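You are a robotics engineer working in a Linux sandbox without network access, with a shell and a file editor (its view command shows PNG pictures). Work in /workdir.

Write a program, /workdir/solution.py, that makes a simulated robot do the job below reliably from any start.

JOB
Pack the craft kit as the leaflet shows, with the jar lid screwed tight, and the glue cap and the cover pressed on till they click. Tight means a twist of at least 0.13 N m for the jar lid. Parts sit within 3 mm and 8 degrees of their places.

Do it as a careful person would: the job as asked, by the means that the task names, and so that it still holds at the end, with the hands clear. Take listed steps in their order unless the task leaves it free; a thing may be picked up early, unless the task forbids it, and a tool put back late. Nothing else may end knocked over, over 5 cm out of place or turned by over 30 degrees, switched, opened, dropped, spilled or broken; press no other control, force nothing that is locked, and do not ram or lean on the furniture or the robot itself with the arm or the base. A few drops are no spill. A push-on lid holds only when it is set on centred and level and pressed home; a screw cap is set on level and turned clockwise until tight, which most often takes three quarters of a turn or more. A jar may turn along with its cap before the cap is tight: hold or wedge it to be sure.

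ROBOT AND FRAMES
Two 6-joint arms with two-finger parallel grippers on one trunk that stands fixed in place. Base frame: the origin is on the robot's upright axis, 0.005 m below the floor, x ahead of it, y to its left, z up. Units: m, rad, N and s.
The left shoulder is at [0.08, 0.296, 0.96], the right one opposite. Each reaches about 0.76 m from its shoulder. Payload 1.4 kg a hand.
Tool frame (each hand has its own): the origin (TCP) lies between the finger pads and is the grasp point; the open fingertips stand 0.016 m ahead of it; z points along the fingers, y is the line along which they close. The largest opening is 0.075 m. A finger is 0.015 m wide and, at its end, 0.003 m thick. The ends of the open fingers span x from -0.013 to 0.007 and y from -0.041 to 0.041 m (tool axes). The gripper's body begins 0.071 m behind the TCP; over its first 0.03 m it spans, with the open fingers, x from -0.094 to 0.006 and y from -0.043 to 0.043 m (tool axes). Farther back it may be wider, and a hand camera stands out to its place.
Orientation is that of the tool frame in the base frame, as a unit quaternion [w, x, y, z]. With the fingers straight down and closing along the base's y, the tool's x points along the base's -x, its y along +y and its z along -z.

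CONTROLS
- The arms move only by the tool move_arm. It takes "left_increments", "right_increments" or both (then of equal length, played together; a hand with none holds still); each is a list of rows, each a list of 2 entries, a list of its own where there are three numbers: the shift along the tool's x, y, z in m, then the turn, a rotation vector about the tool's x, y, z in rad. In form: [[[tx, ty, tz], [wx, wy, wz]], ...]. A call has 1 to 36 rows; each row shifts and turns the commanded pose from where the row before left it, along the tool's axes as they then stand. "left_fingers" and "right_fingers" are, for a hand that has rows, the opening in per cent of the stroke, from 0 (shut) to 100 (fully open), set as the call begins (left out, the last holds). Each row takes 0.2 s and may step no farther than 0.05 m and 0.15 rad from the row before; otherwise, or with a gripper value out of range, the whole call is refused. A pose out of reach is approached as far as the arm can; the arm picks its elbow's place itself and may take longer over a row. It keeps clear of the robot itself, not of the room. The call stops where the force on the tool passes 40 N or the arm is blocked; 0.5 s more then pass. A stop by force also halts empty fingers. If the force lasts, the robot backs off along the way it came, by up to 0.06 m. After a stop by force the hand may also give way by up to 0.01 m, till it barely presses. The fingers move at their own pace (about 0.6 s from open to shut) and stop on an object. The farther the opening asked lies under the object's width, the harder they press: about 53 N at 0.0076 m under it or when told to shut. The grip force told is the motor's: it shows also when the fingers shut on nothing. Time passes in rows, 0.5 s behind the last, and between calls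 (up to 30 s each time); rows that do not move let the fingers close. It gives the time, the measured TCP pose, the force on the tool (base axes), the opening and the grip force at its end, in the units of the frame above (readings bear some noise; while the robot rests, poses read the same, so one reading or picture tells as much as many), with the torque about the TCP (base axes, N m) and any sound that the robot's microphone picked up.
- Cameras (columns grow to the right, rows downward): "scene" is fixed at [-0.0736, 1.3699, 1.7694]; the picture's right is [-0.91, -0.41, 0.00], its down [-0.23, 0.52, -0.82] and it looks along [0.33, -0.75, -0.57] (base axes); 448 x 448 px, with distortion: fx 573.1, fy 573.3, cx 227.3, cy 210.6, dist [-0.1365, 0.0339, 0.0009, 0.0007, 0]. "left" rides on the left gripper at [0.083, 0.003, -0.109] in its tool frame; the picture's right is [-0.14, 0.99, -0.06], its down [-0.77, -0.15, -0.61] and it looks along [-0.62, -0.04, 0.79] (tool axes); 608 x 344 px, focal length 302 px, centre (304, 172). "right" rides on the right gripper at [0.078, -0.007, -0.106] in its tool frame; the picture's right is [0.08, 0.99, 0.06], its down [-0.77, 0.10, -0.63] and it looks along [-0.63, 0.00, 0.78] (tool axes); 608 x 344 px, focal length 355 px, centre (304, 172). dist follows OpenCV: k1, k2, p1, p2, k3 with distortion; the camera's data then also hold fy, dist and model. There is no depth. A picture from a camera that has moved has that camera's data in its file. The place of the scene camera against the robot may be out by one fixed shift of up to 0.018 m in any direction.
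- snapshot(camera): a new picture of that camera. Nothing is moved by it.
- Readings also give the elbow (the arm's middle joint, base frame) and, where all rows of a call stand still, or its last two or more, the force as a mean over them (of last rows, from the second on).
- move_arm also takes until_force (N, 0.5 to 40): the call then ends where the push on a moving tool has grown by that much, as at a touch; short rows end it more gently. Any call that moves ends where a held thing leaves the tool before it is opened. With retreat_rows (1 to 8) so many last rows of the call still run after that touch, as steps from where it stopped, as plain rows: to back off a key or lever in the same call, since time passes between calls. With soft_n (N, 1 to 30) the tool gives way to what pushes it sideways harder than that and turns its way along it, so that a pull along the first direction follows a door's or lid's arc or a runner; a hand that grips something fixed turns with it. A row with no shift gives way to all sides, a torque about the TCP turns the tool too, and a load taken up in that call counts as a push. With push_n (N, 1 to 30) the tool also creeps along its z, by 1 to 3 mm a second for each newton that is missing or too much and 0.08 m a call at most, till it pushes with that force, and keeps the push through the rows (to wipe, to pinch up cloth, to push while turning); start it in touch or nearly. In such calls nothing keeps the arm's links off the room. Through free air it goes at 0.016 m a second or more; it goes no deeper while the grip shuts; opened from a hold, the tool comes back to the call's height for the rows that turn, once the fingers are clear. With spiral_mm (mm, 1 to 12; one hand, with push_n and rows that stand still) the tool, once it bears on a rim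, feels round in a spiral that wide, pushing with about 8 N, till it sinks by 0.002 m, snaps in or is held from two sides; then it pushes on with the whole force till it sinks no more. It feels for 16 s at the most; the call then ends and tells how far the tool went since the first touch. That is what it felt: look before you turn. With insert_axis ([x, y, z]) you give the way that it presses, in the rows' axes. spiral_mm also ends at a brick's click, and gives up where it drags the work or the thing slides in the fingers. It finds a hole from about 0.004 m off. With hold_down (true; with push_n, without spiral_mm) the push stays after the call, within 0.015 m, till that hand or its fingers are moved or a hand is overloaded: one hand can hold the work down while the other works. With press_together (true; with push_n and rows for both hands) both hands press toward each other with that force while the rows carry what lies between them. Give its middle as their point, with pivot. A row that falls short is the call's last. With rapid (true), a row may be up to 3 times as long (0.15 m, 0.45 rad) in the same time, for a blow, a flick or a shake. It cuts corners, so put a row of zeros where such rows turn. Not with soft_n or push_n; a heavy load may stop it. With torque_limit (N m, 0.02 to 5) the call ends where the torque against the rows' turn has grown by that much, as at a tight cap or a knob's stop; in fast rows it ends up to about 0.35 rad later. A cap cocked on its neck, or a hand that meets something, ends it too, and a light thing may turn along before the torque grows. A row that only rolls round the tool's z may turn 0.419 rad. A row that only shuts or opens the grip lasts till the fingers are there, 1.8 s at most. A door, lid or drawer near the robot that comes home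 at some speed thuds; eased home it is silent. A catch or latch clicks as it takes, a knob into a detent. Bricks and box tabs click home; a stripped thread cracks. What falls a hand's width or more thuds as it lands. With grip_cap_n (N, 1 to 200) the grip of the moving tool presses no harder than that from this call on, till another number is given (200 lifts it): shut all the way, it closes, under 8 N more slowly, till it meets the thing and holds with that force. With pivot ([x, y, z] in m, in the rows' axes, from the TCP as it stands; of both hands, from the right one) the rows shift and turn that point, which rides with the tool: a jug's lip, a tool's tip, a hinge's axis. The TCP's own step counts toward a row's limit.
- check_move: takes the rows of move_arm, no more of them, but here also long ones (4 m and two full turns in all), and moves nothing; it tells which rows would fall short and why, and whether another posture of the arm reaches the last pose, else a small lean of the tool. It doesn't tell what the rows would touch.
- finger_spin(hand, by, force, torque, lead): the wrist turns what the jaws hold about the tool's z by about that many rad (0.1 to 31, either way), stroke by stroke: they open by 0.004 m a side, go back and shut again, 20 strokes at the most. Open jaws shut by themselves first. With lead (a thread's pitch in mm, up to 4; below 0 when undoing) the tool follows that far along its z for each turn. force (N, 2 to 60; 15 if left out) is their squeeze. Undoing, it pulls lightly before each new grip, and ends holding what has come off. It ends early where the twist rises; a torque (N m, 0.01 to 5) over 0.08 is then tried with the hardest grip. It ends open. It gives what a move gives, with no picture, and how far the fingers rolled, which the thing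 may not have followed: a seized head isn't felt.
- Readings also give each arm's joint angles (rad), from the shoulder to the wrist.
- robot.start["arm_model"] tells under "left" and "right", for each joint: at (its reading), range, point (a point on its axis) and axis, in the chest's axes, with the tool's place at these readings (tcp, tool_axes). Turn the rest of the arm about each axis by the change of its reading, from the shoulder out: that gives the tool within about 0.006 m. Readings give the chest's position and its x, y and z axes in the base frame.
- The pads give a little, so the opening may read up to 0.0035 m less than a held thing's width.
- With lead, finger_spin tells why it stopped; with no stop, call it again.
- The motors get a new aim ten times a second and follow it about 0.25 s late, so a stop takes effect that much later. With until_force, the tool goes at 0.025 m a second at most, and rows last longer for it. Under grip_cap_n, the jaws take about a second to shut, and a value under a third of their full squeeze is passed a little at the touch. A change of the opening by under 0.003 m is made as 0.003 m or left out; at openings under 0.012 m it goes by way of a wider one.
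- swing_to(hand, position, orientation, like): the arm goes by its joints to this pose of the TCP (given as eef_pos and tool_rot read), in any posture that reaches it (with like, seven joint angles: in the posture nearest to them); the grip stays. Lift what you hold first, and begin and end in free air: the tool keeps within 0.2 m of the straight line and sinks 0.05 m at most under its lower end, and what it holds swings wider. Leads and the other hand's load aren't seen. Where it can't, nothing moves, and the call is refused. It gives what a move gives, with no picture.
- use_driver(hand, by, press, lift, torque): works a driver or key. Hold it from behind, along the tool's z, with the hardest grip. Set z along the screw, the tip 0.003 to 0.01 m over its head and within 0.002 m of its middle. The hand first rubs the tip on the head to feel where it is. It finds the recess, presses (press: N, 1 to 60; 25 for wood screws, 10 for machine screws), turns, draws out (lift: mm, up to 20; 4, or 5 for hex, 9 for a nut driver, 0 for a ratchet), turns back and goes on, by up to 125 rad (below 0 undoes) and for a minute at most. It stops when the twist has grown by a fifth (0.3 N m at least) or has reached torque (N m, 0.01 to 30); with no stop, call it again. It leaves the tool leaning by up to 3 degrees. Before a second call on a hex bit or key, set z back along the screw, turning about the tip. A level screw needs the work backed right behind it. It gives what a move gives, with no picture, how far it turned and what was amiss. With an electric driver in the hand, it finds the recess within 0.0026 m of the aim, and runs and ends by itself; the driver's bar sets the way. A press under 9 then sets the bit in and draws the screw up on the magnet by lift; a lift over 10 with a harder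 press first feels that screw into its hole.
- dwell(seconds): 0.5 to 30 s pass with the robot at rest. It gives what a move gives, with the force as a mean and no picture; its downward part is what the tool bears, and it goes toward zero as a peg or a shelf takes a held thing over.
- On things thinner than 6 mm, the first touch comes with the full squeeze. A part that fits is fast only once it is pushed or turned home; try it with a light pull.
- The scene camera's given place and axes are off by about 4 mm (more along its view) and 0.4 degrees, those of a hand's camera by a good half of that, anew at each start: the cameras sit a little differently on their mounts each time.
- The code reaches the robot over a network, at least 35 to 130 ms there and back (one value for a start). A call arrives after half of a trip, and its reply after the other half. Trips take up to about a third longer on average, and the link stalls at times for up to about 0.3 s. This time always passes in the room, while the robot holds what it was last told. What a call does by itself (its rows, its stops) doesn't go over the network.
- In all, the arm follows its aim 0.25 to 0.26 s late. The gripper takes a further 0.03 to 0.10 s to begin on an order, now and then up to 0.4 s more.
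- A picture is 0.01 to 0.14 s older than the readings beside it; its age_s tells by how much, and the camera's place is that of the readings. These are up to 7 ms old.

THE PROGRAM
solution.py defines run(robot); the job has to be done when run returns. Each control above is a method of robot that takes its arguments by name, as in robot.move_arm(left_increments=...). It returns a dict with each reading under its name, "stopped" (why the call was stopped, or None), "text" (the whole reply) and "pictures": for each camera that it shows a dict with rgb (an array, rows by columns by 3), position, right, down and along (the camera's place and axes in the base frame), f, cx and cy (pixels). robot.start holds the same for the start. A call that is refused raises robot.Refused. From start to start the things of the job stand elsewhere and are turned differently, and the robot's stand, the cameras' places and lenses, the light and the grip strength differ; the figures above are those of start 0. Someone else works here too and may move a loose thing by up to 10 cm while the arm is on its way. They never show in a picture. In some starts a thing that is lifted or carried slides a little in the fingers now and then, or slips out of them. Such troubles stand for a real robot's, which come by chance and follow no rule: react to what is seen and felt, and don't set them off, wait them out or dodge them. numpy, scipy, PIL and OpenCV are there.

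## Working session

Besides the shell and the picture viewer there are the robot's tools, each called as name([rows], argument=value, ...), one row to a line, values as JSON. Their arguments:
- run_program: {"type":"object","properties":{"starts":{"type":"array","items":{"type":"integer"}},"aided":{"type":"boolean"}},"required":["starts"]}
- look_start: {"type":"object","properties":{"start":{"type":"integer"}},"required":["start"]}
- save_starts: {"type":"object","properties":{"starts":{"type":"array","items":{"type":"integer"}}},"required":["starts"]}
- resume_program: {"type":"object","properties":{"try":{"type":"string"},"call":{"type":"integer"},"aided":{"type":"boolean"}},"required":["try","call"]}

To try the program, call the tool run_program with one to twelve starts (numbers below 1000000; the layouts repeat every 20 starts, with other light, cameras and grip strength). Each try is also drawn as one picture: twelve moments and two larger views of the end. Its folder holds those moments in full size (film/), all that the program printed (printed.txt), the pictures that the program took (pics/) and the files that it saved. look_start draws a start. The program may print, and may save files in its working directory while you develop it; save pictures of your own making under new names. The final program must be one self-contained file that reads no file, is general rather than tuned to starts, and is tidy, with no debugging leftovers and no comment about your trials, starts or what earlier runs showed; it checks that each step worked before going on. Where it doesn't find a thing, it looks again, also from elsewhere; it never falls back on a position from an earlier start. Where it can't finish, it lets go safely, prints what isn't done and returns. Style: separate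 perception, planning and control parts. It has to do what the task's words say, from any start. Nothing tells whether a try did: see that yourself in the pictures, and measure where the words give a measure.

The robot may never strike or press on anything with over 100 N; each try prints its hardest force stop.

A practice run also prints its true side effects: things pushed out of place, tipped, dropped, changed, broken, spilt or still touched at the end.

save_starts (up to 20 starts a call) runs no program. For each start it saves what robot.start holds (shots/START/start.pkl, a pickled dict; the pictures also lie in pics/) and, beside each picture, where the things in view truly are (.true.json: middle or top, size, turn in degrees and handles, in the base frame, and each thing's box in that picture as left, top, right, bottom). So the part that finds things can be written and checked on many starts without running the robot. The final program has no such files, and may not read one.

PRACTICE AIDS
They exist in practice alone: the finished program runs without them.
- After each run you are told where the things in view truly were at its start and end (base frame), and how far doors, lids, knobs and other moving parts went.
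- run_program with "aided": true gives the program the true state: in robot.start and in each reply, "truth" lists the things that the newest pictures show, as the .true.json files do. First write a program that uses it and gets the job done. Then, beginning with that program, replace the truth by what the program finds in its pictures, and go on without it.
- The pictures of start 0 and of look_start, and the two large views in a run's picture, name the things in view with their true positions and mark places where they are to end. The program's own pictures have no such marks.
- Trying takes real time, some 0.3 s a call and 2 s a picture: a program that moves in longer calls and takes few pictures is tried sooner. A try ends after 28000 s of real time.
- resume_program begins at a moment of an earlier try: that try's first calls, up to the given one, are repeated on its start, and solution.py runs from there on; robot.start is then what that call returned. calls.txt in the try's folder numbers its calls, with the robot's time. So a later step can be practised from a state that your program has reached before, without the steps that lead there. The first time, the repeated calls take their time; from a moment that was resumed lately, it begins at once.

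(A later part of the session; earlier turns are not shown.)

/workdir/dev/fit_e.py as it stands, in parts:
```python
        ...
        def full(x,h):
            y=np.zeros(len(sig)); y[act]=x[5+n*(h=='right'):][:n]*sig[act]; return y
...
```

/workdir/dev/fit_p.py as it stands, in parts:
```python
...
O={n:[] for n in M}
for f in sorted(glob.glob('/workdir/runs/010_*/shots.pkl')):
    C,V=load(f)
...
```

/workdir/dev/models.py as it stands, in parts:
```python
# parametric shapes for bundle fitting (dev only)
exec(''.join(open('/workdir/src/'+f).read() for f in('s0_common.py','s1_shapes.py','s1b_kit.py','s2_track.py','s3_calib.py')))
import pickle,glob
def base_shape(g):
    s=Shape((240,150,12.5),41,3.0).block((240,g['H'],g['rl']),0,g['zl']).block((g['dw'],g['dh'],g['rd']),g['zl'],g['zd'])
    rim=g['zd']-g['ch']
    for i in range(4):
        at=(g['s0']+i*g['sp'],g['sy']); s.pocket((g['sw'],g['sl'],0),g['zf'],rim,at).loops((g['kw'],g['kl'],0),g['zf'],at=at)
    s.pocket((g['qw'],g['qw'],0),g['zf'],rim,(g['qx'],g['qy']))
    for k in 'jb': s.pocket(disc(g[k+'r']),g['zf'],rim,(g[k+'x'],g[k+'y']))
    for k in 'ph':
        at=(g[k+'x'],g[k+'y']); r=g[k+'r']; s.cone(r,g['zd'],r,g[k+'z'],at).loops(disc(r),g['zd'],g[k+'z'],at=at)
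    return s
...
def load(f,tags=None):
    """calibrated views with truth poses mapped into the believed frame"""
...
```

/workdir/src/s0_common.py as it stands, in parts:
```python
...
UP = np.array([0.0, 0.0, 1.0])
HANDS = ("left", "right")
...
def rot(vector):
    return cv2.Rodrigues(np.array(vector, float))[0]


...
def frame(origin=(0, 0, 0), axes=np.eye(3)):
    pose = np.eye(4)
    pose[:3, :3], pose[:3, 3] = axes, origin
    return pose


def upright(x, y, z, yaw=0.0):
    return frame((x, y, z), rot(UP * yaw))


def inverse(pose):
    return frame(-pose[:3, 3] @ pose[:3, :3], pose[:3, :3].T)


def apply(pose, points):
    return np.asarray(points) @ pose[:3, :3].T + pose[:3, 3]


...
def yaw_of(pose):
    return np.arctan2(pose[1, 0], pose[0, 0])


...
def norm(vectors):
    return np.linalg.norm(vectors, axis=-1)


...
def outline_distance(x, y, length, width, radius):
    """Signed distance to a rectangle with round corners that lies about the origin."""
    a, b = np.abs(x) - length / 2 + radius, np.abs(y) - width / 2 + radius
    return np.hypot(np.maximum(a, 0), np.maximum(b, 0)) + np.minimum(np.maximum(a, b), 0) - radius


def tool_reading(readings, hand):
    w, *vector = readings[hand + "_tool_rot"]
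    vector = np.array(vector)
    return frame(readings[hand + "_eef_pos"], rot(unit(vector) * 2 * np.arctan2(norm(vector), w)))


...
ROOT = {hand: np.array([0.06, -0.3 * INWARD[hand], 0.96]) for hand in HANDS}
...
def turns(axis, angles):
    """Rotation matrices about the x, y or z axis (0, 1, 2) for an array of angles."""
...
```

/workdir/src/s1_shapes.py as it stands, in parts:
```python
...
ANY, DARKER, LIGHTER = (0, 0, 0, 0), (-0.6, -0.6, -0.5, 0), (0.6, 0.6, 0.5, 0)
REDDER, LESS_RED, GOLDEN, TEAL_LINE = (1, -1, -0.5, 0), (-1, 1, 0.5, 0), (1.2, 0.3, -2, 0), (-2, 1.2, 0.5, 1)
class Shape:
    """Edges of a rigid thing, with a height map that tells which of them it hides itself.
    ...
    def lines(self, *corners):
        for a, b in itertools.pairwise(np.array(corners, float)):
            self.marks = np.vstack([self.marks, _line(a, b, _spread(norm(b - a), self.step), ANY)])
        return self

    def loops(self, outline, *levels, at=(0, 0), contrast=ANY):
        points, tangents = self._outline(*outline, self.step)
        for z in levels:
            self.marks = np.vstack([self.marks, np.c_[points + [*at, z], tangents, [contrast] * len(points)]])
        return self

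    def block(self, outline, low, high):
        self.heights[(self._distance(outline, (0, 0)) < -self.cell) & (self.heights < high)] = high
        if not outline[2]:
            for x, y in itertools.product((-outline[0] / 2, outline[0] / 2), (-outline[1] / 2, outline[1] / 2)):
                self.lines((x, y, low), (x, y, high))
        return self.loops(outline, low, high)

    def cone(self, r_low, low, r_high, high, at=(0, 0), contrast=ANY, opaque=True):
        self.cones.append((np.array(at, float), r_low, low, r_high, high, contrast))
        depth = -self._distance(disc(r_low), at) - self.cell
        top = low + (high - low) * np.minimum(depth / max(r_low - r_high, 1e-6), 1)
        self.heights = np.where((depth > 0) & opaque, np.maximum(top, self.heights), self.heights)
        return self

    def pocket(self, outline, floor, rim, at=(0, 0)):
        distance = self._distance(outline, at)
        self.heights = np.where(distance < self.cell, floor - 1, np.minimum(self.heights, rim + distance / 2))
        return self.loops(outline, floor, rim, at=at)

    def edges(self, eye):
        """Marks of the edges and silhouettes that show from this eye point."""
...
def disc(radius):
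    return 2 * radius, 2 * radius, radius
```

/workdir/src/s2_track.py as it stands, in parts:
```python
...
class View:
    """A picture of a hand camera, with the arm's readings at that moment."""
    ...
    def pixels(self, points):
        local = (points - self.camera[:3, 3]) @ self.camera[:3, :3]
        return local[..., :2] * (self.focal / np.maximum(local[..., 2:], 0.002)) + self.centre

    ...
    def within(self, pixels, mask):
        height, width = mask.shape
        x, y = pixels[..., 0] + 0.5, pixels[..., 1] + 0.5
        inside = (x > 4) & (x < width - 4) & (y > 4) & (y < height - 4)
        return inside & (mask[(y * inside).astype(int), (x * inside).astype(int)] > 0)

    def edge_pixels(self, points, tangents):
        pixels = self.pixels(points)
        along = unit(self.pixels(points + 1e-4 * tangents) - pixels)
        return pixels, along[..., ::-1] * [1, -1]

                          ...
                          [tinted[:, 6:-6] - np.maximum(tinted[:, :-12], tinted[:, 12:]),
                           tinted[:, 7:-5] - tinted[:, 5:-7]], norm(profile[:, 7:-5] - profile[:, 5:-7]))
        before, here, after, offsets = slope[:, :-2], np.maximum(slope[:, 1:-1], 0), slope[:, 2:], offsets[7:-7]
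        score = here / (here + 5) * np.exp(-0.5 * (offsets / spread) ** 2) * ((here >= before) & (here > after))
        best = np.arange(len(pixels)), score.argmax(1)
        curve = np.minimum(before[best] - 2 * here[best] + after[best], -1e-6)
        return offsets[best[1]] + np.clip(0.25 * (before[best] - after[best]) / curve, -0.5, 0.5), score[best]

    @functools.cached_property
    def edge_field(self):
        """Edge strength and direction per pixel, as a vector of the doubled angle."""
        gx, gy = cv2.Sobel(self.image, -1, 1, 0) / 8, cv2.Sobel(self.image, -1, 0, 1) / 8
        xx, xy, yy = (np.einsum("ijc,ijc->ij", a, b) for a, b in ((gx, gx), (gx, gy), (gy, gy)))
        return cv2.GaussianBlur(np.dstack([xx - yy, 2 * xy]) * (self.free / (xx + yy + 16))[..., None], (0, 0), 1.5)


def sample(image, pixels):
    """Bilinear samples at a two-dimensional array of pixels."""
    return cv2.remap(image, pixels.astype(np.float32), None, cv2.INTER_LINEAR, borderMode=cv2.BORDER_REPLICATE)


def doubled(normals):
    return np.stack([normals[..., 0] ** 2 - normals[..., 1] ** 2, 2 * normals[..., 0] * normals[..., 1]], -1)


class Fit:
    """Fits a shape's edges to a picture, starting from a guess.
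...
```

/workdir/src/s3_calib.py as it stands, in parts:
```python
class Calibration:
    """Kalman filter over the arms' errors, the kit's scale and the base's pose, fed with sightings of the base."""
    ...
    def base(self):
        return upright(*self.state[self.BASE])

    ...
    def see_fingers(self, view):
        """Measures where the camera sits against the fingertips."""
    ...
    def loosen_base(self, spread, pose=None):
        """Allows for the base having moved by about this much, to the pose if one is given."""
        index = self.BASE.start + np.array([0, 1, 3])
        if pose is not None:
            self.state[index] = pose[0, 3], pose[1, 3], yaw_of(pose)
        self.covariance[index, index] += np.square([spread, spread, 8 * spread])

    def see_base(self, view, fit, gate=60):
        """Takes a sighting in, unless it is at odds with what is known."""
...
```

View /workdir/v/a.png

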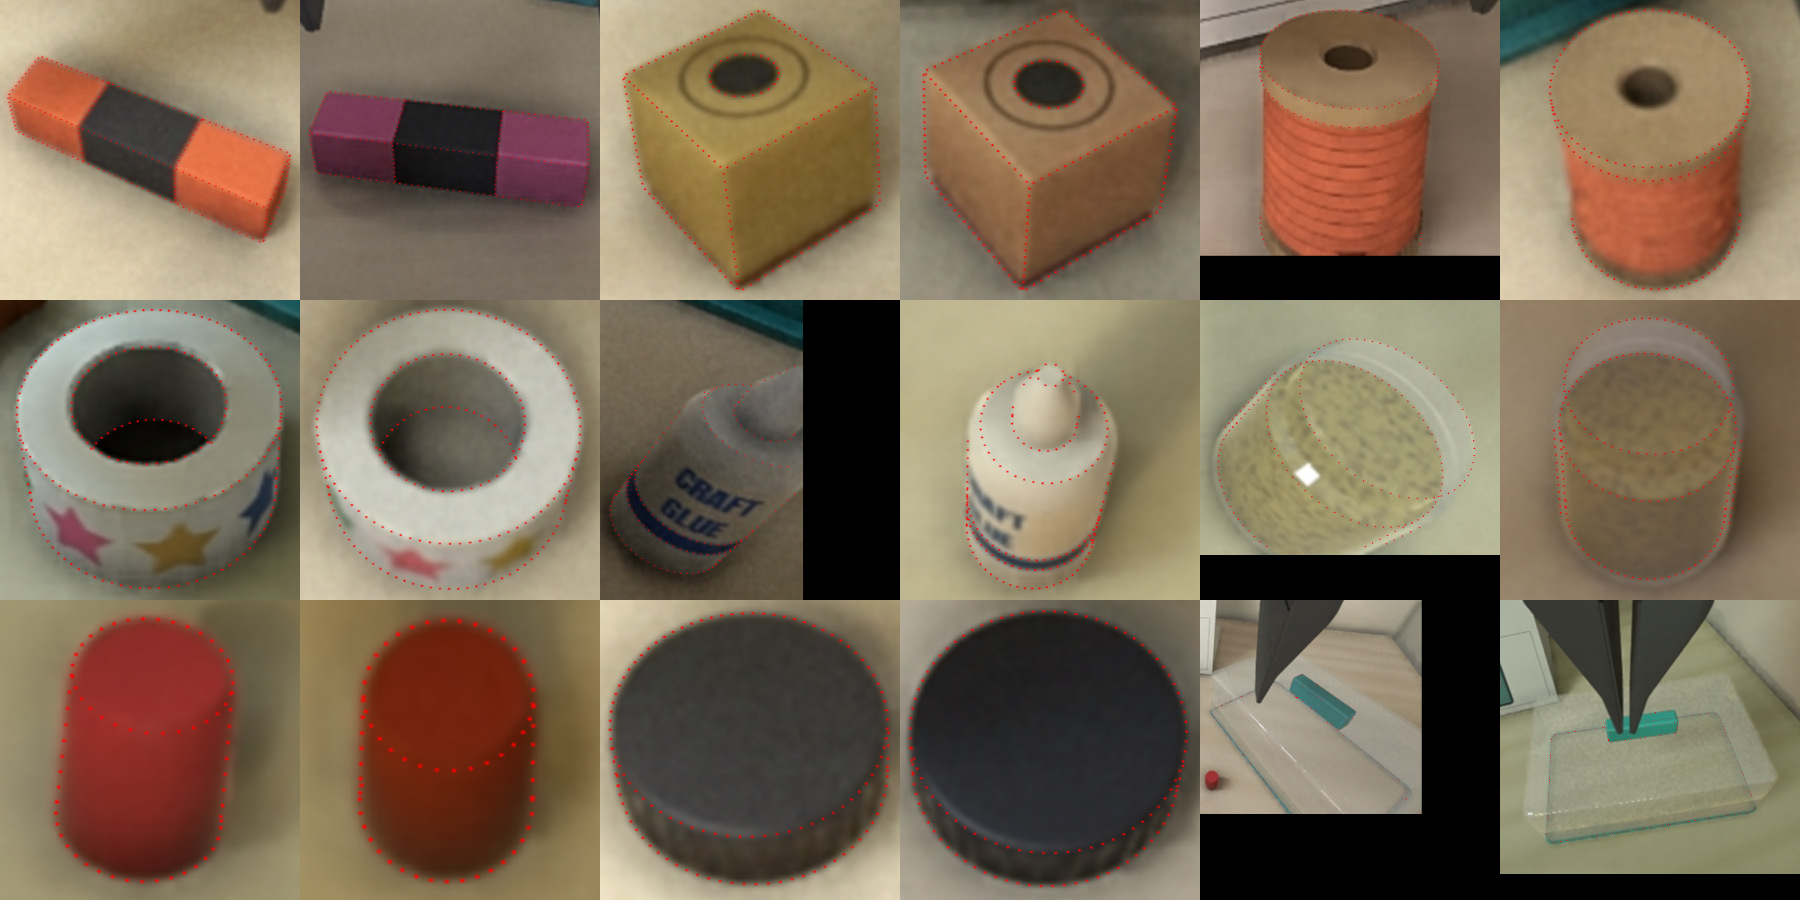

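```bash
cd /workdir/src; cat > s1b_kit.py <<'E'
def ring(radius, z, arc=None):
    """Points round the axis; with arc, only that many rad to each side of the x axis."""
    angles = np.linspace(-arc, arc, 4) if arc else np.arange(8) * np.pi / 4
    return np.c_[radius * np.cos(angles), radius * np.sin(angles), z + 0 * angles]


def spots(xs, ys, z):
    return np.array([(x, y, z) for x in xs for y in ys], float)


class Part:
    """A kind of thing in the kit.

    period: the turn after which it looks the same (0 if round). seat: its place in the base.
    patches: (colour, points) that tell it from the others; a round part's x axis faces the camera.
    grip: how high above its foot the fingertips go. squeeze: the grip force for it.
    """

    def __init__(self, name, shape, period, seat, grip, patches, squeeze=25):
        self.name, self.shape, self.period, self.grip, self.patches = name, shape, period, grip, patches
        self.seat, self.squeeze = np.array(seat, float), squeeze


def chalk(colour, x):
    shape = Shape((15, 66, 0), 15).block((14.7, 65.5, 0), 0.7, 14.7)
    for y in (-12.3, 12.3):
        shape.lines((-7.6, y, 1), (-7.6, y, 15), (7.6, y, 15), (7.6, y, 1))
    return Part(colour + " chalk", shape, np.pi, (x, -26, 10), 5,
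                [("black", ring(4, 15)), (colour, spots((-3, 3), (18, 28), 15)),
                 (colour, spots((-3, 3), (-18, -28), 15)), ("not black", ring(24, 7))], squeeze=15)


CHALKS = [chalk(colour, -92 + 33 * i) for i, colour in enumerate(("orange", "yellow", "grey", "pink"))]
STAMP = Part("stamp", Shape((30, 30, 0), 27).block((29.4, 29.4, 0), 1.6, 26.4).loops(disc(5.6), 27.4, contrast=DARKER),
             np.pi / 2, (45, -40, 10), 11, [("ink", ring(1.5, 27)), ("wood", ring(11, 27))])
SPOOL = Part("spool", Shape(disc(17), 42).cone(16.1, 4, 16.1, 38, contrast=REDDER).cone(17, 38, 17, 41.6)
             .loops(disc(17), 0.1, 41.8).loops(disc(16.1), 4.2, contrast=REDDER)
             .loops(disc(17), 37.9, contrast=LESS_RED).loops(disc(5), 41.6, contrast=DARKER),
             0, (40, 41, 17), 20, [("yarn", ring(16, 22, 0.8)), ("pale wood", ring(11, 42)),
                                   ("not black", ring(16, 22, 0.8))])
ROLL = Part("sticker roll", Shape(disc(21), 20).cone(20.9, 0, 20.9, 19.9).loops(disc(20.9), 0.1, 19.9)
            .pocket(disc(12.3), 1, 19.4),
            0, (84, -1, 17), 5, [("white", ring(16.5, 20)), ("shade", ring(4, 20))])
BOTTLE = Part("glue bottle", Shape(disc(13), 60).cone(13.1, 0, 13.1, 39).cone(13.1, 39, 11, 43.6)
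              .cone(5.6, 45, 5.6, 50).cone(5.6, 50, 2.1, 60).loops(disc(13.1), 1)
              .loops(disc(13.1), 10.7, contrast=DARKER).loops(disc(13.1), 15.6, contrast=LIGHTER)
              .loops(disc(11), 43.6).loops(disc(5.6), 44.8).loops(disc(2.1), 60),
              0, (-85, 40, 10), 22, [("blue", ring(13, 13, 0.8)), ("label", ring(13, 37, 0.8)),
                                     ("white", ring(8, 45))], squeeze=15)
JAR = Part("glitter jar", Shape(disc(18), 43).cone(17.9, 0, 17.9, 32, opaque=False)
           .cone(16.8, 2, 16.8, 30.6, contrast=GOLDEN).loops(disc(16.8), 2.4, 30.6, contrast=GOLDEN)
           .loops(disc(15.4), 43),
           0, (-22, 40, 10), 16, [("glitter", ring(11, 30.6)), ("dim glitter", ring(16.8, 16, 0.8)),
                                  ("clear", ring(-15.4, 38, 0.6))])
CAP = Part("glue cap", Shape(disc(8.8), 20).cone(8.3, 0, 7.5, 19.8).loops(disc(8.3), 0.4).loops(disc(7.5), 19.8),
           0, (-85, 40, 54), 5, [("red", ring(3, 20)), ("red", ring(8, 10, 0.5)),
                                 ("not red", np.vstack([spots([0], (-16, 16), 10), (-15, 0, 20), (15, 0, 0)]))])
LID = Part("jar lid", Shape(disc(18.5), 11).cone(18.4, 0, 18.4, 10.7).loops(disc(18.4), 0.8).loops(disc(18.2), 10.7),
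           0, (-22, 40, 44), 2.5, [("black", ring(13, 11)), ("not black", ring(29, 5))])
COVER = Part("cover", Shape((234.6, 144.3, 10), 101.5, 2.5).block((68.6, 15.3, 0), 81, 99.6)
             .loops((231.9, 141.7, 9), 1.3, contrast=TEAL_LINE),
             np.pi, (0, 0, 4.5), 84, [("teal", ring(4, 99)), ("teal", spots((-29, -15, 15, 29), [0], 99)),
                                      ("not teal", spots((-50, 0, 50), (-30, 30), 92))], squeeze=45)
PARTS = CHALKS + [STAMP, SPOOL, ROLL, BOTTLE, JAR, CAP, LID, COVER]


def base_shape():
    shape = Shape((240, 150, 12.5), 41, 3).block((240, 150, 12.5), 0, 4.5).block((226.4, 136.2, 6.5), 4.5, 17)
    for part in CHALKS + [STAMP, BOTTLE, JAR]:
        shape.pocket(part.shape.outline + [1.6, 1.6, 0 if part.period else 0.8], 10, 15.8, part.seat[:2])
    for part in CHALKS:
        shape.loops((12.2, 56.4, 0), 10, at=part.seat[:2])
    for part, radius, top in ((SPOOL, 3.8, 40), (ROLL, 11.3, 28.2)):
        shape.cone(radius, 17, radius, top, part.seat[:2]).loops(disc(radius), 17, top, at=part.seat[:2])
    return shape


BASE = Part("base", base_shape(), 2 * np.pi, (0, 0, 0), 11.5, [])
FINGERTIP = [(-26.8, 0, -10), (-6.6, 0, 16), (5.3, 0, 16), (5.3, 2.7, 16), (5.3, 7.8, -12)]


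E
cd ../dev; sed -i 's/^def base_shape(g)/def base_shape_g(g)/' models.py; cat >> models.py <<'E'
TN={'stamp block':STAMP,'yarn spool':SPOOL,'sticker roll':ROLL,'glue bottle':BOTTLE,'glitter jar':JAR,'bottle cap':CAP,'jar lid':LID,'kit cover':COVER,'kit base':BASE,'chalk pastel':CHALKS[0]}
E
cat > cols.py <<'E'
from models import *
D={}
def feat(c):
    l=np.log(c+8); return np.stack([l[...,0]-l[...,1],l[...,2]-l[...,1],np.log(c.mean(-1)+8)],-1)
for f in sorted(glob.glob('/workdir/runs/010_*/shots.pkl')):
    C,V=load(f)
    for v in V:
        Fi=feat(v.image); G=spots(np.arange(.33,.62,.01),np.arange(-.35,.35,.01),C.table); U=v.pixels(G); ok=v.within(U,v.free)
        if ok.sum()<50: continue
        c=sample(Fi,U[ok][None])[0]; c=c[c[:,0]>-.2]
        if len(c)<30: continue
        tab=np.median(c,0); fin=np.median(Fi[cv2.erode(1-v.free,np.ones((31,31)))>0],0)
        def add(k,c): D.setdefault(k,[]).append(np.r_[c-tab,c-fin,c])
        add('table',tab); add('finger',fin)
        for n,p in v.truth:
            P=TN.get(n)
            if P is None: continue
            if P is BASE:
                U=v.pixels(apply(p,spots((-100,-50,10,70),(15,60),17)*C.size)); ok=v.within(U,v.free)
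                if ok.sum()>3: add('base',np.median(sample(Fi,U[ok][None])[0],0))
                continue
            if not v.within(v.pixels(p[:3,3]+UP*.01),v.free): continue
            F=Fit(v,P.shape,C.size,p,[.004,.004,.0012,.004,.004,.03],search=6)
            if F.share<0.8 or F.quality<0.45: continue
            D.setdefault('q '+n,[]).append([F.quality]); p=F.pose
            if not P.period: d=v.camera[:3,3]-p[:3,3]; p=upright(*p[:3,3],np.arctan2(d[1],d[0]))
            for k,pts in P.patches:
                U=v.pixels(apply(p,pts*C.size))
                if k.startswith('not') or not v.within(U,v.free).all(): continue
                c=np.median(sample(Fi,U[None])[0],0)
                if k=='orange':
                    d=c-tab; k='grey' if d[0]<.12 and d[1]>-.1 else 'pink' if d[1]>.25 else 'orange' if d[0]>.4 else 'yellow'
                add(k+'/'+n.split()[-1],c)
np.set_printoptions(suppress=True,precision=2,floatmode='fixed',sign=' ',linewidth=200)
for k,a in sorted(D.items()):
    a=np.array(a)
    if k[0]=='q': print(k,np.percentile(a,[5,50]))
    else: print(f'{k:17s}{len(a):4d}',a.mean(0)[:3],a.std(0)[:3],'fin',a.std(0)[3:6],'raw',a.mean(0)[6:],a.std(0)[6:])
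pickle.dump(D,open('cols.pkl','wb'))
im=np.full((600,1800,3),255,np.uint8)
for k,a in D.items():
    if k[0]=='q': continue
    for r in a:
        g=np.exp([r[7],0,r[6]]); col=tuple(int(x) for x in np.clip(g/g.mean()*np.exp(r[8])-8,0,255))
        cv2.circle(im,(int(500+r[0]*250),int(300-r[1]*250)),2,col,-1); cv2.circle(im,(int(1400+r[1]*350),int(180-r[2]*250)),2,col,-1)
    m=np.mean(a,0); cv2.putText(im,k,(int(500+m[0]*250),int(300-m[1]*250)),0,.4,(255,0,0)); cv2.putText(im,k,(int(1400+m[1]*350),int(180-m[2]*250)),0,.4,(255,0,0))
cv2.imwrite('/workdir/v/a.png',im)
E
time python cols.py
```

```text
base              229 [-0.78  0.17 -0.31] [ 0.12  0.08  0.15] fin [ 0.11  0.07  0.22] raw [-0.71 -0.02  4.69] [ 0.11  0.06  0.18]
black/lid         104 [-0.05  0.14 -1.03] [ 0.03  0.06  0.19] fin [ 0.03  0.05  0.30] raw [ 0.03 -0.04  4.00] [ 0.04  0.06  0.24]
black/pastel      492 [-0.05  0.16 -0.98] [ 0.03  0.05  0.15] fin [ 0.03  0.05  0.29] raw [ 0.02 -0.03  4.01] [ 0.04  0.05  0.18]
blue/bottle       103 [-0.08  0.26 -0.82] [ 0.10  0.16  0.25] fin [ 0.10  0.15  0.29] raw [-0.01  0.07  4.18] [ 0.11  0.17  0.23]
clear/jar         114 [-0.03  0.09  0.09] [ 0.02  0.04  0.10] fin [ 0.02  0.04  0.22] raw [ 0.03 -0.09  5.09] [ 0.04  0.06  0.14]
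dim glitter/jar   115 [ 0.05 -0.07 -0.39] [ 0.03  0.07  0.20] fin [ 0.03  0.05  0.16] raw [ 0.11 -0.24  4.61] [ 0.05  0.09  0.19]
finger            366 [-0.04  0.12 -0.92] [ 0.03  0.06  0.24] fin [ 0.00  0.00  0.00] raw [ 0.03 -0.07  4.07] [ 0.04  0.07  0.18]
glitter/jar       118 [ 0.04 -0.10 -0.09] [ 0.03  0.07  0.10] fin [ 0.03  0.07  0.20] raw [ 0.10 -0.28  4.91] [ 0.05  0.07  0.14]
grey/pastel       221 [-0.08  0.21 -0.21] [ 0.02  0.06  0.16] fin [ 0.02  0.04  0.24] raw [-0.00  0.02  4.78] [ 0.03  0.05  0.16]
ink/block         130 [ 0.02  0.00 -0.93] [ 0.08  0.13  0.16] fin [ 0.07  0.12  0.32] raw [ 0.09 -0.17  4.07] [ 0.08  0.14  0.22]
label/bottle      103 [-0.02  0.04 -0.02] [ 0.03  0.07  0.20] fin [ 0.03  0.06  0.22] raw [ 0.05 -0.14  4.99] [ 0.05  0.08  0.18]
orange/pastel     257 [ 0.55 -0.30 -0.26] [ 0.07  0.17  0.15] fin [ 0.06  0.17  0.27] raw [ 0.61 -0.48  4.74] [ 0.06  0.18  0.15]
pale wood/spool    99 [ 0.11 -0.11 -0.03] [ 0.03  0.06  0.15] fin [ 0.04  0.06  0.25] raw [ 0.17 -0.28  4.96] [ 0.04  0.08  0.20]
pink/pastel       249 [ 0.54  0.45 -0.11] [ 0.07  0.10  0.10] fin [ 0.07  0.10  0.27] raw [ 0.61  0.26  4.89] [ 0.07  0.07  0.17]
q bottle cap [ 0.72  0.81]
q chalk pastel [ 0.73  0.80]
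q glitter jar [ 0.48  0.55]
q glue bottle [ 0.58  0.69]
q jar lid [ 0.75  0.82]
q kit cover [ 0.69  0.75]
q stamp block [ 0.69  0.78]
q sticker roll [ 0.70  0.78]
q yarn spool [ 0.62  0.69]
red/cap           264 [ 0.80 -0.06 -0.77] [ 0.15  0.28  0.30] fin [ 0.15  0.28  0.32] raw [ 0.88 -0.24  4.22] [ 0.16  0.31  0.30]
shade/roll        115 [-0.04  0.08 -0.93] [ 0.04  0.07  0.36] fin [ 0.03  0.06  0.33] raw [ 0.03 -0.11  4.06] [ 0.04  0.08  0.34]
table             366 [ 0.00  0.00  0.00] [ 0.00  0.00  0.00] fin [ 0.03  0.06  0.24] raw [ 0.07 -0.18  4.99] [ 0.04  0.07  0.15]
teal/cover         49 [-0.80  0.08 -0.36] [ 0.11  0.08  0.16] fin [ 0.12  0.07  0.16] raw [-0.74 -0.10  4.63] [ 0.14  0.09  0.14]
white/bottle      100 [-0.06  0.12  0.13] [ 0.02  0.06  0.14] fin [ 0.02  0.05  0.21] raw [ 0.01 -0.07  5.14] [ 0.04  0.07  0.16]
white/roll        109 [-0.06  0.13  0.19] [ 0.02  0.05  0.14] fin [ 0.03  0.04  0.24] raw [ 0.00 -0.06  5.18] [ 0.04  0.06  0.18]
wood/block        129 [ 0.11 -0.14 -0.12] [ 0.04  0.07  0.11] fin [ 0.05  0.09  0.29] raw [ 0.18 -0.32  4.88] [ 0.05  0.08  0.18]
yarn/spool        103 [ 0.65 -0.17 -0.56] [ 0.07  0.20  0.27] fin [ 0.08  0.18  0.22] raw [ 0.71 -0.35  4.43] [ 0.07  0.21  0.25]
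yellow/pastel     225 [ 0.08 -0.73 -0.13] [ 0.05  0.20  0.16] fin [ 0.05  0.21  0.28] raw [ 0.16 -0.91  4.87] [ 0.06  0.21  0.18]
real	0m37.659s
user	0m37.503s
sys	0m0.193s
```

View /workdir/v/a.png

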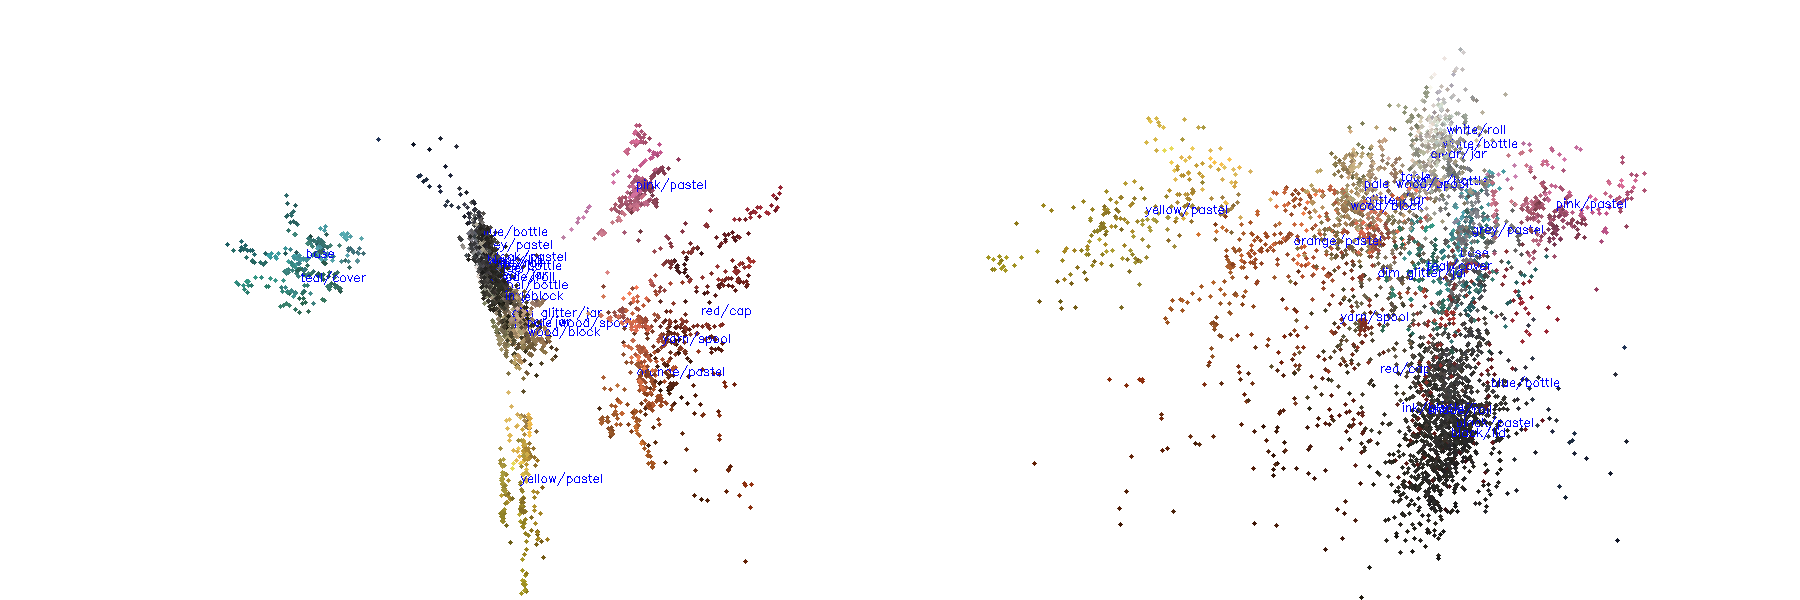

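```bash
cd /workdir/src; python - <<'E'
s=open('s2_track.py').read()
s=s.replace('''

def sample(''','''
    @functools.cached_property
    def tones(self):
        """Per pixel: log red over green, log blue over green and log brightness, less those of the table."""
        logs = np.log(self.image + 8)
        tones = np.dstack([logs[..., 0] - logs[..., 1], logs[..., 2] - logs[..., 1], np.log(self.image.mean(2) + 8)])
        table = tones[(self.free > 0) & (np.abs(tones - TABLE_TONE) < [0.16, 0.28, 0.55]).all(2)][::7]
        return tones - np.median(np.vstack([table, [TABLE_TONE] * 300]), 0).astype(np.float32)

    def likeness(self, colour, pixels):
        """From 0 to 1: how well the pixels match a colour of the palette, or with "not", fail to."""
        middle, spread = PALETTE[colour.removeprefix("not ")]
        match = 1 / (1 + (np.square((sample(self.tones, pixels) - middle) / spread).sum(-1) / 7) ** 3)
        return 1 - match if colour.startswith("not ") else match


def sample(''',1)
s=s.replace('''    """Bilinear samples at a two-dimensional array of pixels."""
    return cv2.remap(image, pixels.astype(np.float32), None, cv2.INTER_LINEAR, borderMode=cv2.BORDER_REPLICATE)
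''','''    """Bilinear samples at an array of pixels."""
    count = pixels.size // 2
    grid = np.zeros((count // 256 + 1, 256, 2), np.float32)
    grid.reshape(-1, 2)[:count] = pixels.reshape(-1, 2)
    values = cv2.remap(image, grid, None, cv2.INTER_LINEAR, borderMode=cv2.BORDER_REPLICATE)
    return values.reshape(-1, *image.shape[2:])[:count].reshape(pixels.shape[:-1] + image.shape[2:])
''')
open('s2_track.py','w').write(s)
s=open('s1b_kit.py').read()
s=s.rstrip()+'''

# Colours as (middle, spread) of the tones that View.tones gives.
TABLE_TONE = (0.07, -0.18, 5.0)
PALETTE = {
    "teal": ((-0.75, 0.12, -0.33), (0.19, 0.16, 0.35)), "black": ((-0.03, 0.14, -1.1), (0.08, 0.13, 0.23)),
    "orange": ((0.55, -0.3, -0.26), (0.11, 0.19, 0.25)), "yellow": ((0.08, -0.78, -0.13), (0.09, 0.22, 0.25)),
    "grey": ((-0.08, 0.22, -0.2), (0.05, 0.08, 0.2)), "pink": ((0.5, 0.45, -0.11), (0.13, 0.13, 0.22)),
    "ink": ((0.02, 0.0, -1.0), (0.12, 0.18, 0.24)), "wood": ((0.11, -0.15, -0.12), (0.06, 0.1, 0.18)),
    "yarn": ((0.65, -0.17, -0.56), (0.12, 0.23, 0.35)), "pale wood": ((0.11, -0.11, -0.03), (0.06, 0.1, 0.2)),
    "white": ((-0.06, 0.14, 0.18), (0.04, 0.07, 0.18)), "shade": ((-0.04, 0.08, -1.05), (0.08, 0.13, 0.38)),
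    "blue": ((-0.1, 0.3, -0.85), (0.15, 0.2, 0.33)), "label": ((-0.02, 0.05, -0.02), (0.05, 0.09, 0.27)),
    "red": ((0.83, -0.06, -0.77), (0.18, 0.32, 0.4)), "clear": ((-0.03, 0.1, 0.09), (0.04, 0.06, 0.17)),
    "glitter": ((0.04, -0.1, -0.09), (0.045, 0.085, 0.17)), "dim glitter": ((0.05, -0.07, -0.39), (0.045, 0.09, 0.25)),
}


'''
open('s1b_kit.py','w').write(s)
E
cat > s4_find.py <<'E'
ON_TABLE = [0.005, 0.005, 0.0012, 0.004, 0.004, 0.1]
WORK_AREA = np.array([[0.1, -0.7], [0.9, 0.7]])


def table_grid(area, step, z):
    x, y = np.meshgrid(*(np.arange(low, high, step) for low, high in area.T), indexing="ij")
    return np.stack([x, y, z + 0 * x], -1)


def posed(points, places, yaws):
    """The points of a part, for each of many places and turns."""
    return places[:, None] + points @ turns(2, -yaws)


def facing(view, places):
    away = view.camera[:3, 3] - places
    return np.arctan2(away[:, 1], away[:, 0])


def colour_score(view, patches, size, places, yaws, mask):
    """From 0 to 1 for each place: whether the patches that show have their colours."""
    score = np.ones(len(places))
    for colour, points in patches:
        pixels = view.pixels(posed(points * size, places, yaws))
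        shows = view.within(pixels, mask)
        score *= ((view.likeness(colour, pixels) * shows).sum(1) + 0.06) / (shows.sum(1) + 0.1)
    return score


def candidates(view, part, size, table, area, count):
    """The poses on the table at which colours and edges most suggest the part."""
    places = table_grid(area, 0.005 if part is COVER else 0.0025, table).reshape(-1, 3)
    pixels = view.pixels(places + UP * part.patches[0][1][0, 2] * size)
    busy = cv2.dilate((norm(view.edge_field) > 0.15).astype(np.uint8), np.ones((61, 61), np.uint8)) & view.free
    places = places[view.within(pixels, busy) & (norm(places - view.camera[:3, 3]) < 0.7)]
    yaws = facing(view, places)
    keep = colour_score(view, part.patches[:1], size, places, yaws, view.free) > 0.4
    places, yaws = places[keep], yaws[keep]
    if part.period:
        steps = np.arange(0, part.period, 0.07 if part is COVER else 0.175)
        places, yaws = np.repeat(places, len(steps), 0), np.tile(steps, len(places))
    score = np.ones(len(places))
    for patch in part.patches[::-1]:
        score = score * colour_score(view, [patch], size, places, yaws, view.free)
        places, yaws, score = places[score > 0.15], yaws[score > 0.15], score[score > 0.15]
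    marks = part.shape.edges(np.array([0 if part.period else 250, 0, 350.0]))
    marks = marks[::len(marks) // 40 + 1]
    pixels, normals = view.edge_pixels(posed(marks[:, :3] * size, places, yaws), posed(marks[:, 3:6], 0 * places, yaws))
    score = np.sqrt(score) * (sample(view.edge_field, pixels) * doubled(normals)).sum(2).mean(1)
    poses = []
    while len(poses) < count and score.max(initial=0) > 0.05:
        best = score.argmax()
        poses.append(upright(*places[best], yaws[best]))
        score[norm(places - places[best]) < 0.006] = 0
    return poses


class Sighting(Fit):
    """A fit of a part, scored by its edges and its colours."""

    def __init__(self, view, part, size, guess, leeway=ON_TABLE, hidden_by=(), search=0):
        leeway = np.r_[leeway[:5], leeway[5] if part.period else 1e-3]
        super().__init__(view, part.shape, size, guess, leeway, hidden_by, search)
        place = self.pose[None, :3, 3]
        axes = self.pose[:3, :3] @ rot(UP * (0 if part.period else facing(view, place)[0] - yaw_of(self.pose)))
        patches = [(colour, points @ axes.T) for colour, points in part.patches]
        self.colours = colour_score(view, patches, size, place, np.zeros(1), self.mask)[0]
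        self.score = self.quality * self.colours**0.3


def base_candidates(view, size, table):
    """Poses at which the base would cover the most teal and the least of anything else."""
    cell = 0.005
    places = table_grid(WORK_AREA, cell, table + 0.012)
    pixels = view.pixels(places)
    evidence = ((2 * view.likeness("teal", pixels) - 1) * view.within(pixels, view.free)).astype(np.float32)
    offsets, found = table_grid(np.array([[-30, -30], [30.5, 30.5]]) * cell, cell, 0) / size, []
    for yaw in np.arange(0, np.pi, 0.087):
        x, y, _ = np.moveaxis(offsets @ rot(UP * yaw), -1, 0)
        distance = outline_distance(x, y, *BASE.shape.outline)
        score = cv2.filter2D(evidence, -1, (distance < 0) * 1.0)
        score -= cv2.filter2D(np.maximum(evidence, 0), -1, (distance > 3) * 1.0)
        found.append((score.max() / (distance < 0).sum(), *places.reshape(-1, 3)[score.argmax(), :2], yaw))
    share, x, y, yaw = max(found)
    return share, [upright(x, y, table, yaw + flip) for flip in (0, np.pi)]


class Scene:
    """Where everything is believed to be."""

    SEEN = 0.42

    def __init__(self):
        self.calibration = Calibration()
        self.loose = {}
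        self.seated = []
        self.base_found = False

    @property
    def size(self):
        return self.calibration.size

    def seat(self, part, base=None):
        return (self.calibration.base if base is None else base) @ frame(part.seat * self.size)

    def poses(self):
        return {BASE: self.calibration.base, **{part: self.seat(part) for part in self.seated}, **self.loose}

    def hull(self, part, pose):
        return apply(pose, part.shape.hull * self.size)

    def in_front(self, view, part, pose):
        """Hulls of the opaque things that may hide this one."""
        reach = norm((pose - view.camera)[:2, 3]) + (0.15 if part in (BASE, COVER) else -0.015)
        return [self.hull(other, at) for other, at in self.poses().items()
                if other not in (part, BASE, COVER) and norm((at - view.camera)[:2, 3]) < reach
                and apply(inverse(view.camera), self.hull(other, at))[:, 2].min() > 0.01]

    def flat(self, pose):
        return upright(*pose[:2, 3], self.calibration.table, yaw_of(pose))

    def find_base(self, views):
        """Finds the base with no idea of where it is, and calibrates the arms on it."""
        calibration, wide = self.calibration, [0.02] * 3 + [0.06] * 3
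        leads = [(*base_candidates(calibration.place(view), self.size, calibration.table), view) for view in views]
        fits = [Fit(view, BASE.shape, self.size, pose, wide, search=16, spread=5)
                for _, poses, view in sorted(leads, key=lambda lead: -lead[0])[:5] for pose in poses]
        fits = [Fit(fit.view, BASE.shape, self.size, fit.pose, wide, search=6) for fit in fits]
        best = max(fits, key=lambda fit: fit.quality * min(fit.share / 0.6, 1))
        if best.quality < 0.58 or best.share < 0.4:
            return
        calibration.loosen_base(0.1, best.pose)
        self.base_found = calibration.see_base(best.view, best)
        for *_, view in sorted(leads, key=lambda lead: -lead[0]):
            if view is not best.view:
                fit = Fit(calibration.place(view), BASE.shape, self.size, calibration.base, wide, search=56, spread=5)
                fit = Fit(view, BASE.shape, self.size, fit.pose, wide, search=6)
                if fit.share > 0.3 and fit.quality > 0.85 * best.quality:
                    calibration.see_base(view, fit)

    def find_parts(self, views, parts, area=WORK_AREA):
        """Looks for these parts; each gets the free place that the views agree on most."""
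        table, claims = self.calibration.table, []
        for part in parts:
            self.loose.pop(part, None)
        for part in parts:
            leads = [Sighting(view, part, self.size, pose, search=10 * (part is COVER)) for view in views
                     for pose in candidates(view, part, self.size, table, area, 3)]
            leads = sorted((s for s in leads if s.score > self.SEEN and s.share > 0.4), key=lambda s: -s.score * s.share)
            for _ in range(6):
                if not leads:
                    break
                pose = self.flat(leads[0].pose)
                leads = [s for s in leads if norm((s.pose - pose)[:2, 3]) > 0.008]
                checks = [Sighting(view, part, self.size, pose, search=6) for view in views]
                claims.append((sum(max(s.score - 0.35, -0.15) * s.share**2 for s in checks), part, pose))
        for evidence, part, pose in sorted(claims, key=lambda claim: -claim[0]):
            if evidence > 0.05 and part not in self.loose and not self._taken(pose):
                self.loose[part] = pose
        return claims

    def _taken(self, pose):
        return any(outline_distance(*apply(inverse(at), pose[:3, 3])[:2] / self.size, *other.shape.outline) < 5
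                   for other, at in self.poses().items())


E
cd ../dev; sed -i "s/'s3_calib.py'/'s3_calib.py','s4_find.py'/" models.py; cat > t_find.py <<'E'
from models import *
import time,sys
for f in sorted(glob.glob('/workdir/runs/010_*/shots.pkl'))[int(sys.argv[1])::2]:
    S=pickle.load(open(f,'rb')); sc=Scene(); C=sc.calibration; t0=time.time()
    S=[s for s in S if s['cam']!='scene' and s['tag'] in('start','park','survey')]
    V=[View(s['pic'],s['st'],s['cam']) for s in S]
    for v in V[:2]: C.see_fingers(v)
    sc.find_base(V); t1=time.time()
    for v in V: C.place(v)
    cl=sc.find_parts(V,PARTS); t2=time.time()
    T=[t for s in S for t in s['truth']]; t=[t for t in T if t['name']=='kit base'][0]; G=C.base@inverse(upright(*t['centre'][:2],t['foot_top_z'][0],np.radians(t['yaw'])))
    o=[]
    for p in PARTS:
        P=np.array([apply(G,t['centre'])[:2] for t in T if TN.get(t['name']) is (CHALKS[0] if p in CHALKS else p)])
        e=norm(P-sc.loose[p][:2,3]).min()*1000 if p in sc.loose else -1
        c=[c for c in cl if c[1] is p]; me=max([x[0] for x in c if p in sc.loose and x[2] is sc.loose[p]],default=0); ot=max([x[0] for x in c if p not in sc.loose or norm((x[2]-sc.loose[p])[:2,3])>0.02],default=0)
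        o.append(f"{p.name[:2]}{p.name[-1]} {e:.0f}:{me:.1f}/{ot:.1f}")
    print(f[-13:-10],sc.base_found,f'{t1-t0:.0f}s {t2-t1:.0f}s',' '.join(o),flush=True)
E
export OMP_NUM_THREADS=1; (python t_find.py 0 & python t_find.py 1; wait)
```

```text
101 True 9s 30s ork 1:5.3/0.0 yek 2:4.9/0.0 grk 2:3.7/0.0 pik 2:1.6/0.0 stp 3:4.4/0.0 spl 2:1.4/0.0 stl 2:3.9/0.0 gle 2:2.1/0.0 glr 2:1.0/0.0 glp 3:5.9/1.3 jad 1:4.7/0.4 cor 2:1.7/0.0
100 True 11s 32s ork 2:3.9/0.0 yek 1:5.0/0.0 grk 2:2.0/0.0 pik 2:4.6/0.0 stp 1:2.4/-0.2 spl 2:3.1/0.0 stl 3:5.2/0.0 gle 4:1.9/0.0 glr 3:2.2/0.0 glp 3:3.1/0.6 jad 9:2.0/0.5 cor 4:2.3/0.0
102 True 10s 34s ork 5:4.3/0.0 yek 1:4.3/0.0 grk 2:3.9/0.0 pik 1:4.1/0.0 stp 1:1.6/0.9 spl 1:1.7/0.0 stl 2:1.3/0.0 gle 2:2.3/0.0 glr 0:1.5/0.0 glp 2:3.3/0.2 jad 1:1.8/-0.1 cor 2:0.3/0.0
103 True 11s 39s ork 6:5.3/0.0 yek 4:1.6/0.0 grk 4:3.9/0.0 pik 4:4.9/0.0 stp 3:3.9/0.2 spl 2:3.7/0.0 stl 2:3.8/0.0 gle 3:3.1/0.0 glr 4:1.4/0.0 glp 2:3.5/1.9 jad 13:4.7/-0.8 cor 4:1.5/0.0
104 True 10s 32s ork 2:1.9/0.0 yek 1:3.5/0.0 grk 2:4.0/0.0 pik 2:4.2/0.0 stp 2:2.2/0.1 spl 4:1.3/0.0 stl 2:3.8/0.0 gle 1:2.1/0.0 glr 2:0.7/0.0 glp 0:4.8/0.5 jad 1:5.0/0.1 cor 1:1.1/0.0
105 True 11s 33s ork 2:3.4/0.0 yek 5:4.8/0.0 grk 3:4.1/0.0 pik 3:2.8/0.0 stp 2:5.0/0.3 spl 3:2.3/0.0 stl 11:2.5/0.0 gle 4:1.4/-0.0 glr 3:1.3/0.0 glp 3:3.7/0.7 jad 1:5.8/0.2 cor 3:1.1/0.0
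106 True 12s 37s ork 3:4.7/2.2 yek 2:2.8/0.0 grk 2:4.2/-0.4 pik 1:3.1/0.0 stp 2:2.2/0.3 spl 3:2.4/0.0 stl 3:3.7/0.1 gle 1:0.7/0.0 glr 2:2.4/0.0 glp 2:5.0/0.7 jad 3:1.0/-0.0 cor 1:1.2/0.0
107 True 13s 37s ork 1:2.3/0.7 yek 3:2.5/0.0 grk 2:0.9/0.0 pik 2:2.7/0.0 stp 1:4.5/0.0 spl 3:1.7/0.0 stl 2:2.5/0.0 gle 2:2.7/0.0 glr 1:1.6/0.0 glp 0:6.1/-0.2 jad 10:3.4/-0.1 cor 3:0.5/0.0
118 True 13s 38s ork 3:2.7/-1.4 yek 4:4.4/0.0 grk 3:2.1/0.0 pik 2:4.4/0.0 stp 0:5.1/-0.4 spl 2:4.3/0.0 stl 0:1.9/0.0 gle 1:1.3/0.0 glr 2:0.7/0.0 glp 1:0.9/0.8 jad 2:0.4/0.2 cor 5:0.8/0.0
119 True 13s 36s ork 0:2.7/0.0 yek -1:0.0/0.0 grk 1:2.8/0.0 pik 0:3.1/0.0 stp 3:1.5/-0.5 spl 3:2.3/0.0 stl 2:4.0/-0.1 gle 3:0.7/0.0 glr 3:1.0/0.0 glp 10:0.3/0.6 jad 1:2.8/-0.2 cor 2:2.6/0.0
```

```bash
cd /workdir/dev; cat > lay.py <<'E'
from models import *
import json
L={}
for k in range(20):
    T=[]
    for f in glob.glob('/workdir/shots/*/pics/*.true.json')+glob.glob('/workdir/shots/*/*.true.json'):
        if int(f.split('/')[3])%20==k:
            j=json.load(open(f)); T+=j if isinstance(j,list) else j['things']
    for f in glob.glob('/workdir/runs/010_start%d/shots.pkl'%(100+k)): T+=[t for s in pickle.load(open(f,'rb'))[:12] for t in s['truth']]
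    D={}
    for t in T:
        n=t['name']
        if n=='chalk pastel':
            ks=[x for x in D if x.startswith('chalk')]
            if any(norm(np.subtract(D[x]['centre'],t['centre']))<.01 for x in ks): continue
            n='chalk%d'%len(ks)
        D.setdefault(n,t)
    L[k]=D; n=len([x for x in D if 'ball' not in x])
    if n!=14: print(k,n,[x for x in list(TN)+['leaflet','chalk3'] if x not in D and x!='chalk pastel'])
pickle.dump(L,open('layouts.pkl','wb'))
ims=[]
for k,D in L.items():
    im=np.full((250,360,3),255,np.uint8); px=lambda P:np.round(np.stack([180-P[...,1]*270,245-P[...,0]*250],-1)).astype(np.int32)
    for h in HANDS: cv2.polylines(im,[px(ROOT[h]+.49*turns(2,np.linspace(-1.6,1.6,30))[...,0]),px(ROOT[h]+.67*turns(2,np.linspace(-1.6,1.6,30))[...,0])],False,(210,210,210))
    cv2.polylines(im,[px(spots((0,.17),(-.42,.42),0)[[0,1,3,2]])],True,(90,90,90))
    st=pickle.load(open(f'/workdir/shots/{k}/start.pkl','rb'))
    for h in HANDS: cv2.drawMarker(im,tuple(px(np.array(st[h+'_eef_pos']))),(255,0,255),0,6)
    for n,t in D.items():
        p=upright(*t['centre'],np.radians(t.get('yaw') or 0)); s=t['size']
        cv2.polylines(im,[px(apply(p,spots((-s[0]/2,s[0]/2),(-s[1]/2,s[1]/2),0)[[0,1,3,2]]))],True,(0,150,0) if n=='kit base' else (255,0,0) if n=='kit cover' else (160,160,160) if 'ball' in n else (0,0,0))
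        if n in TN and n[:3]!='kit': cv2.putText(im,n.split()[-1][:3],tuple(px(p[:3,3])+[6,3]),0,.3,(0,0,255))
        if n=='kit base': cv2.circle(im,tuple(px(apply(p,[-.022,.04,0]))),4,(0,150,0))
    cv2.putText(im,str(k),(3,15),0,.5,(0,0,255)); ims.append(im)
cv2.imwrite('/workdir/v/a.png',np.vstack([np.hstack(ims[i:i+5]) for i in range(0,20,5)]))
E
python lay.py
```

```text
1 13 ['leaflet']
2 13 ['leaflet']
3 13 ['leaflet']
4 13 ['leaflet']
8 13 ['leaflet']
9 13 ['leaflet']
10 13 ['leaflet']
11 13 ['leaflet']
12 13 ['leaflet']
13 13 ['leaflet']
14 13 ['leaflet']
15 13 ['leaflet']
16 13 ['leaflet']
```

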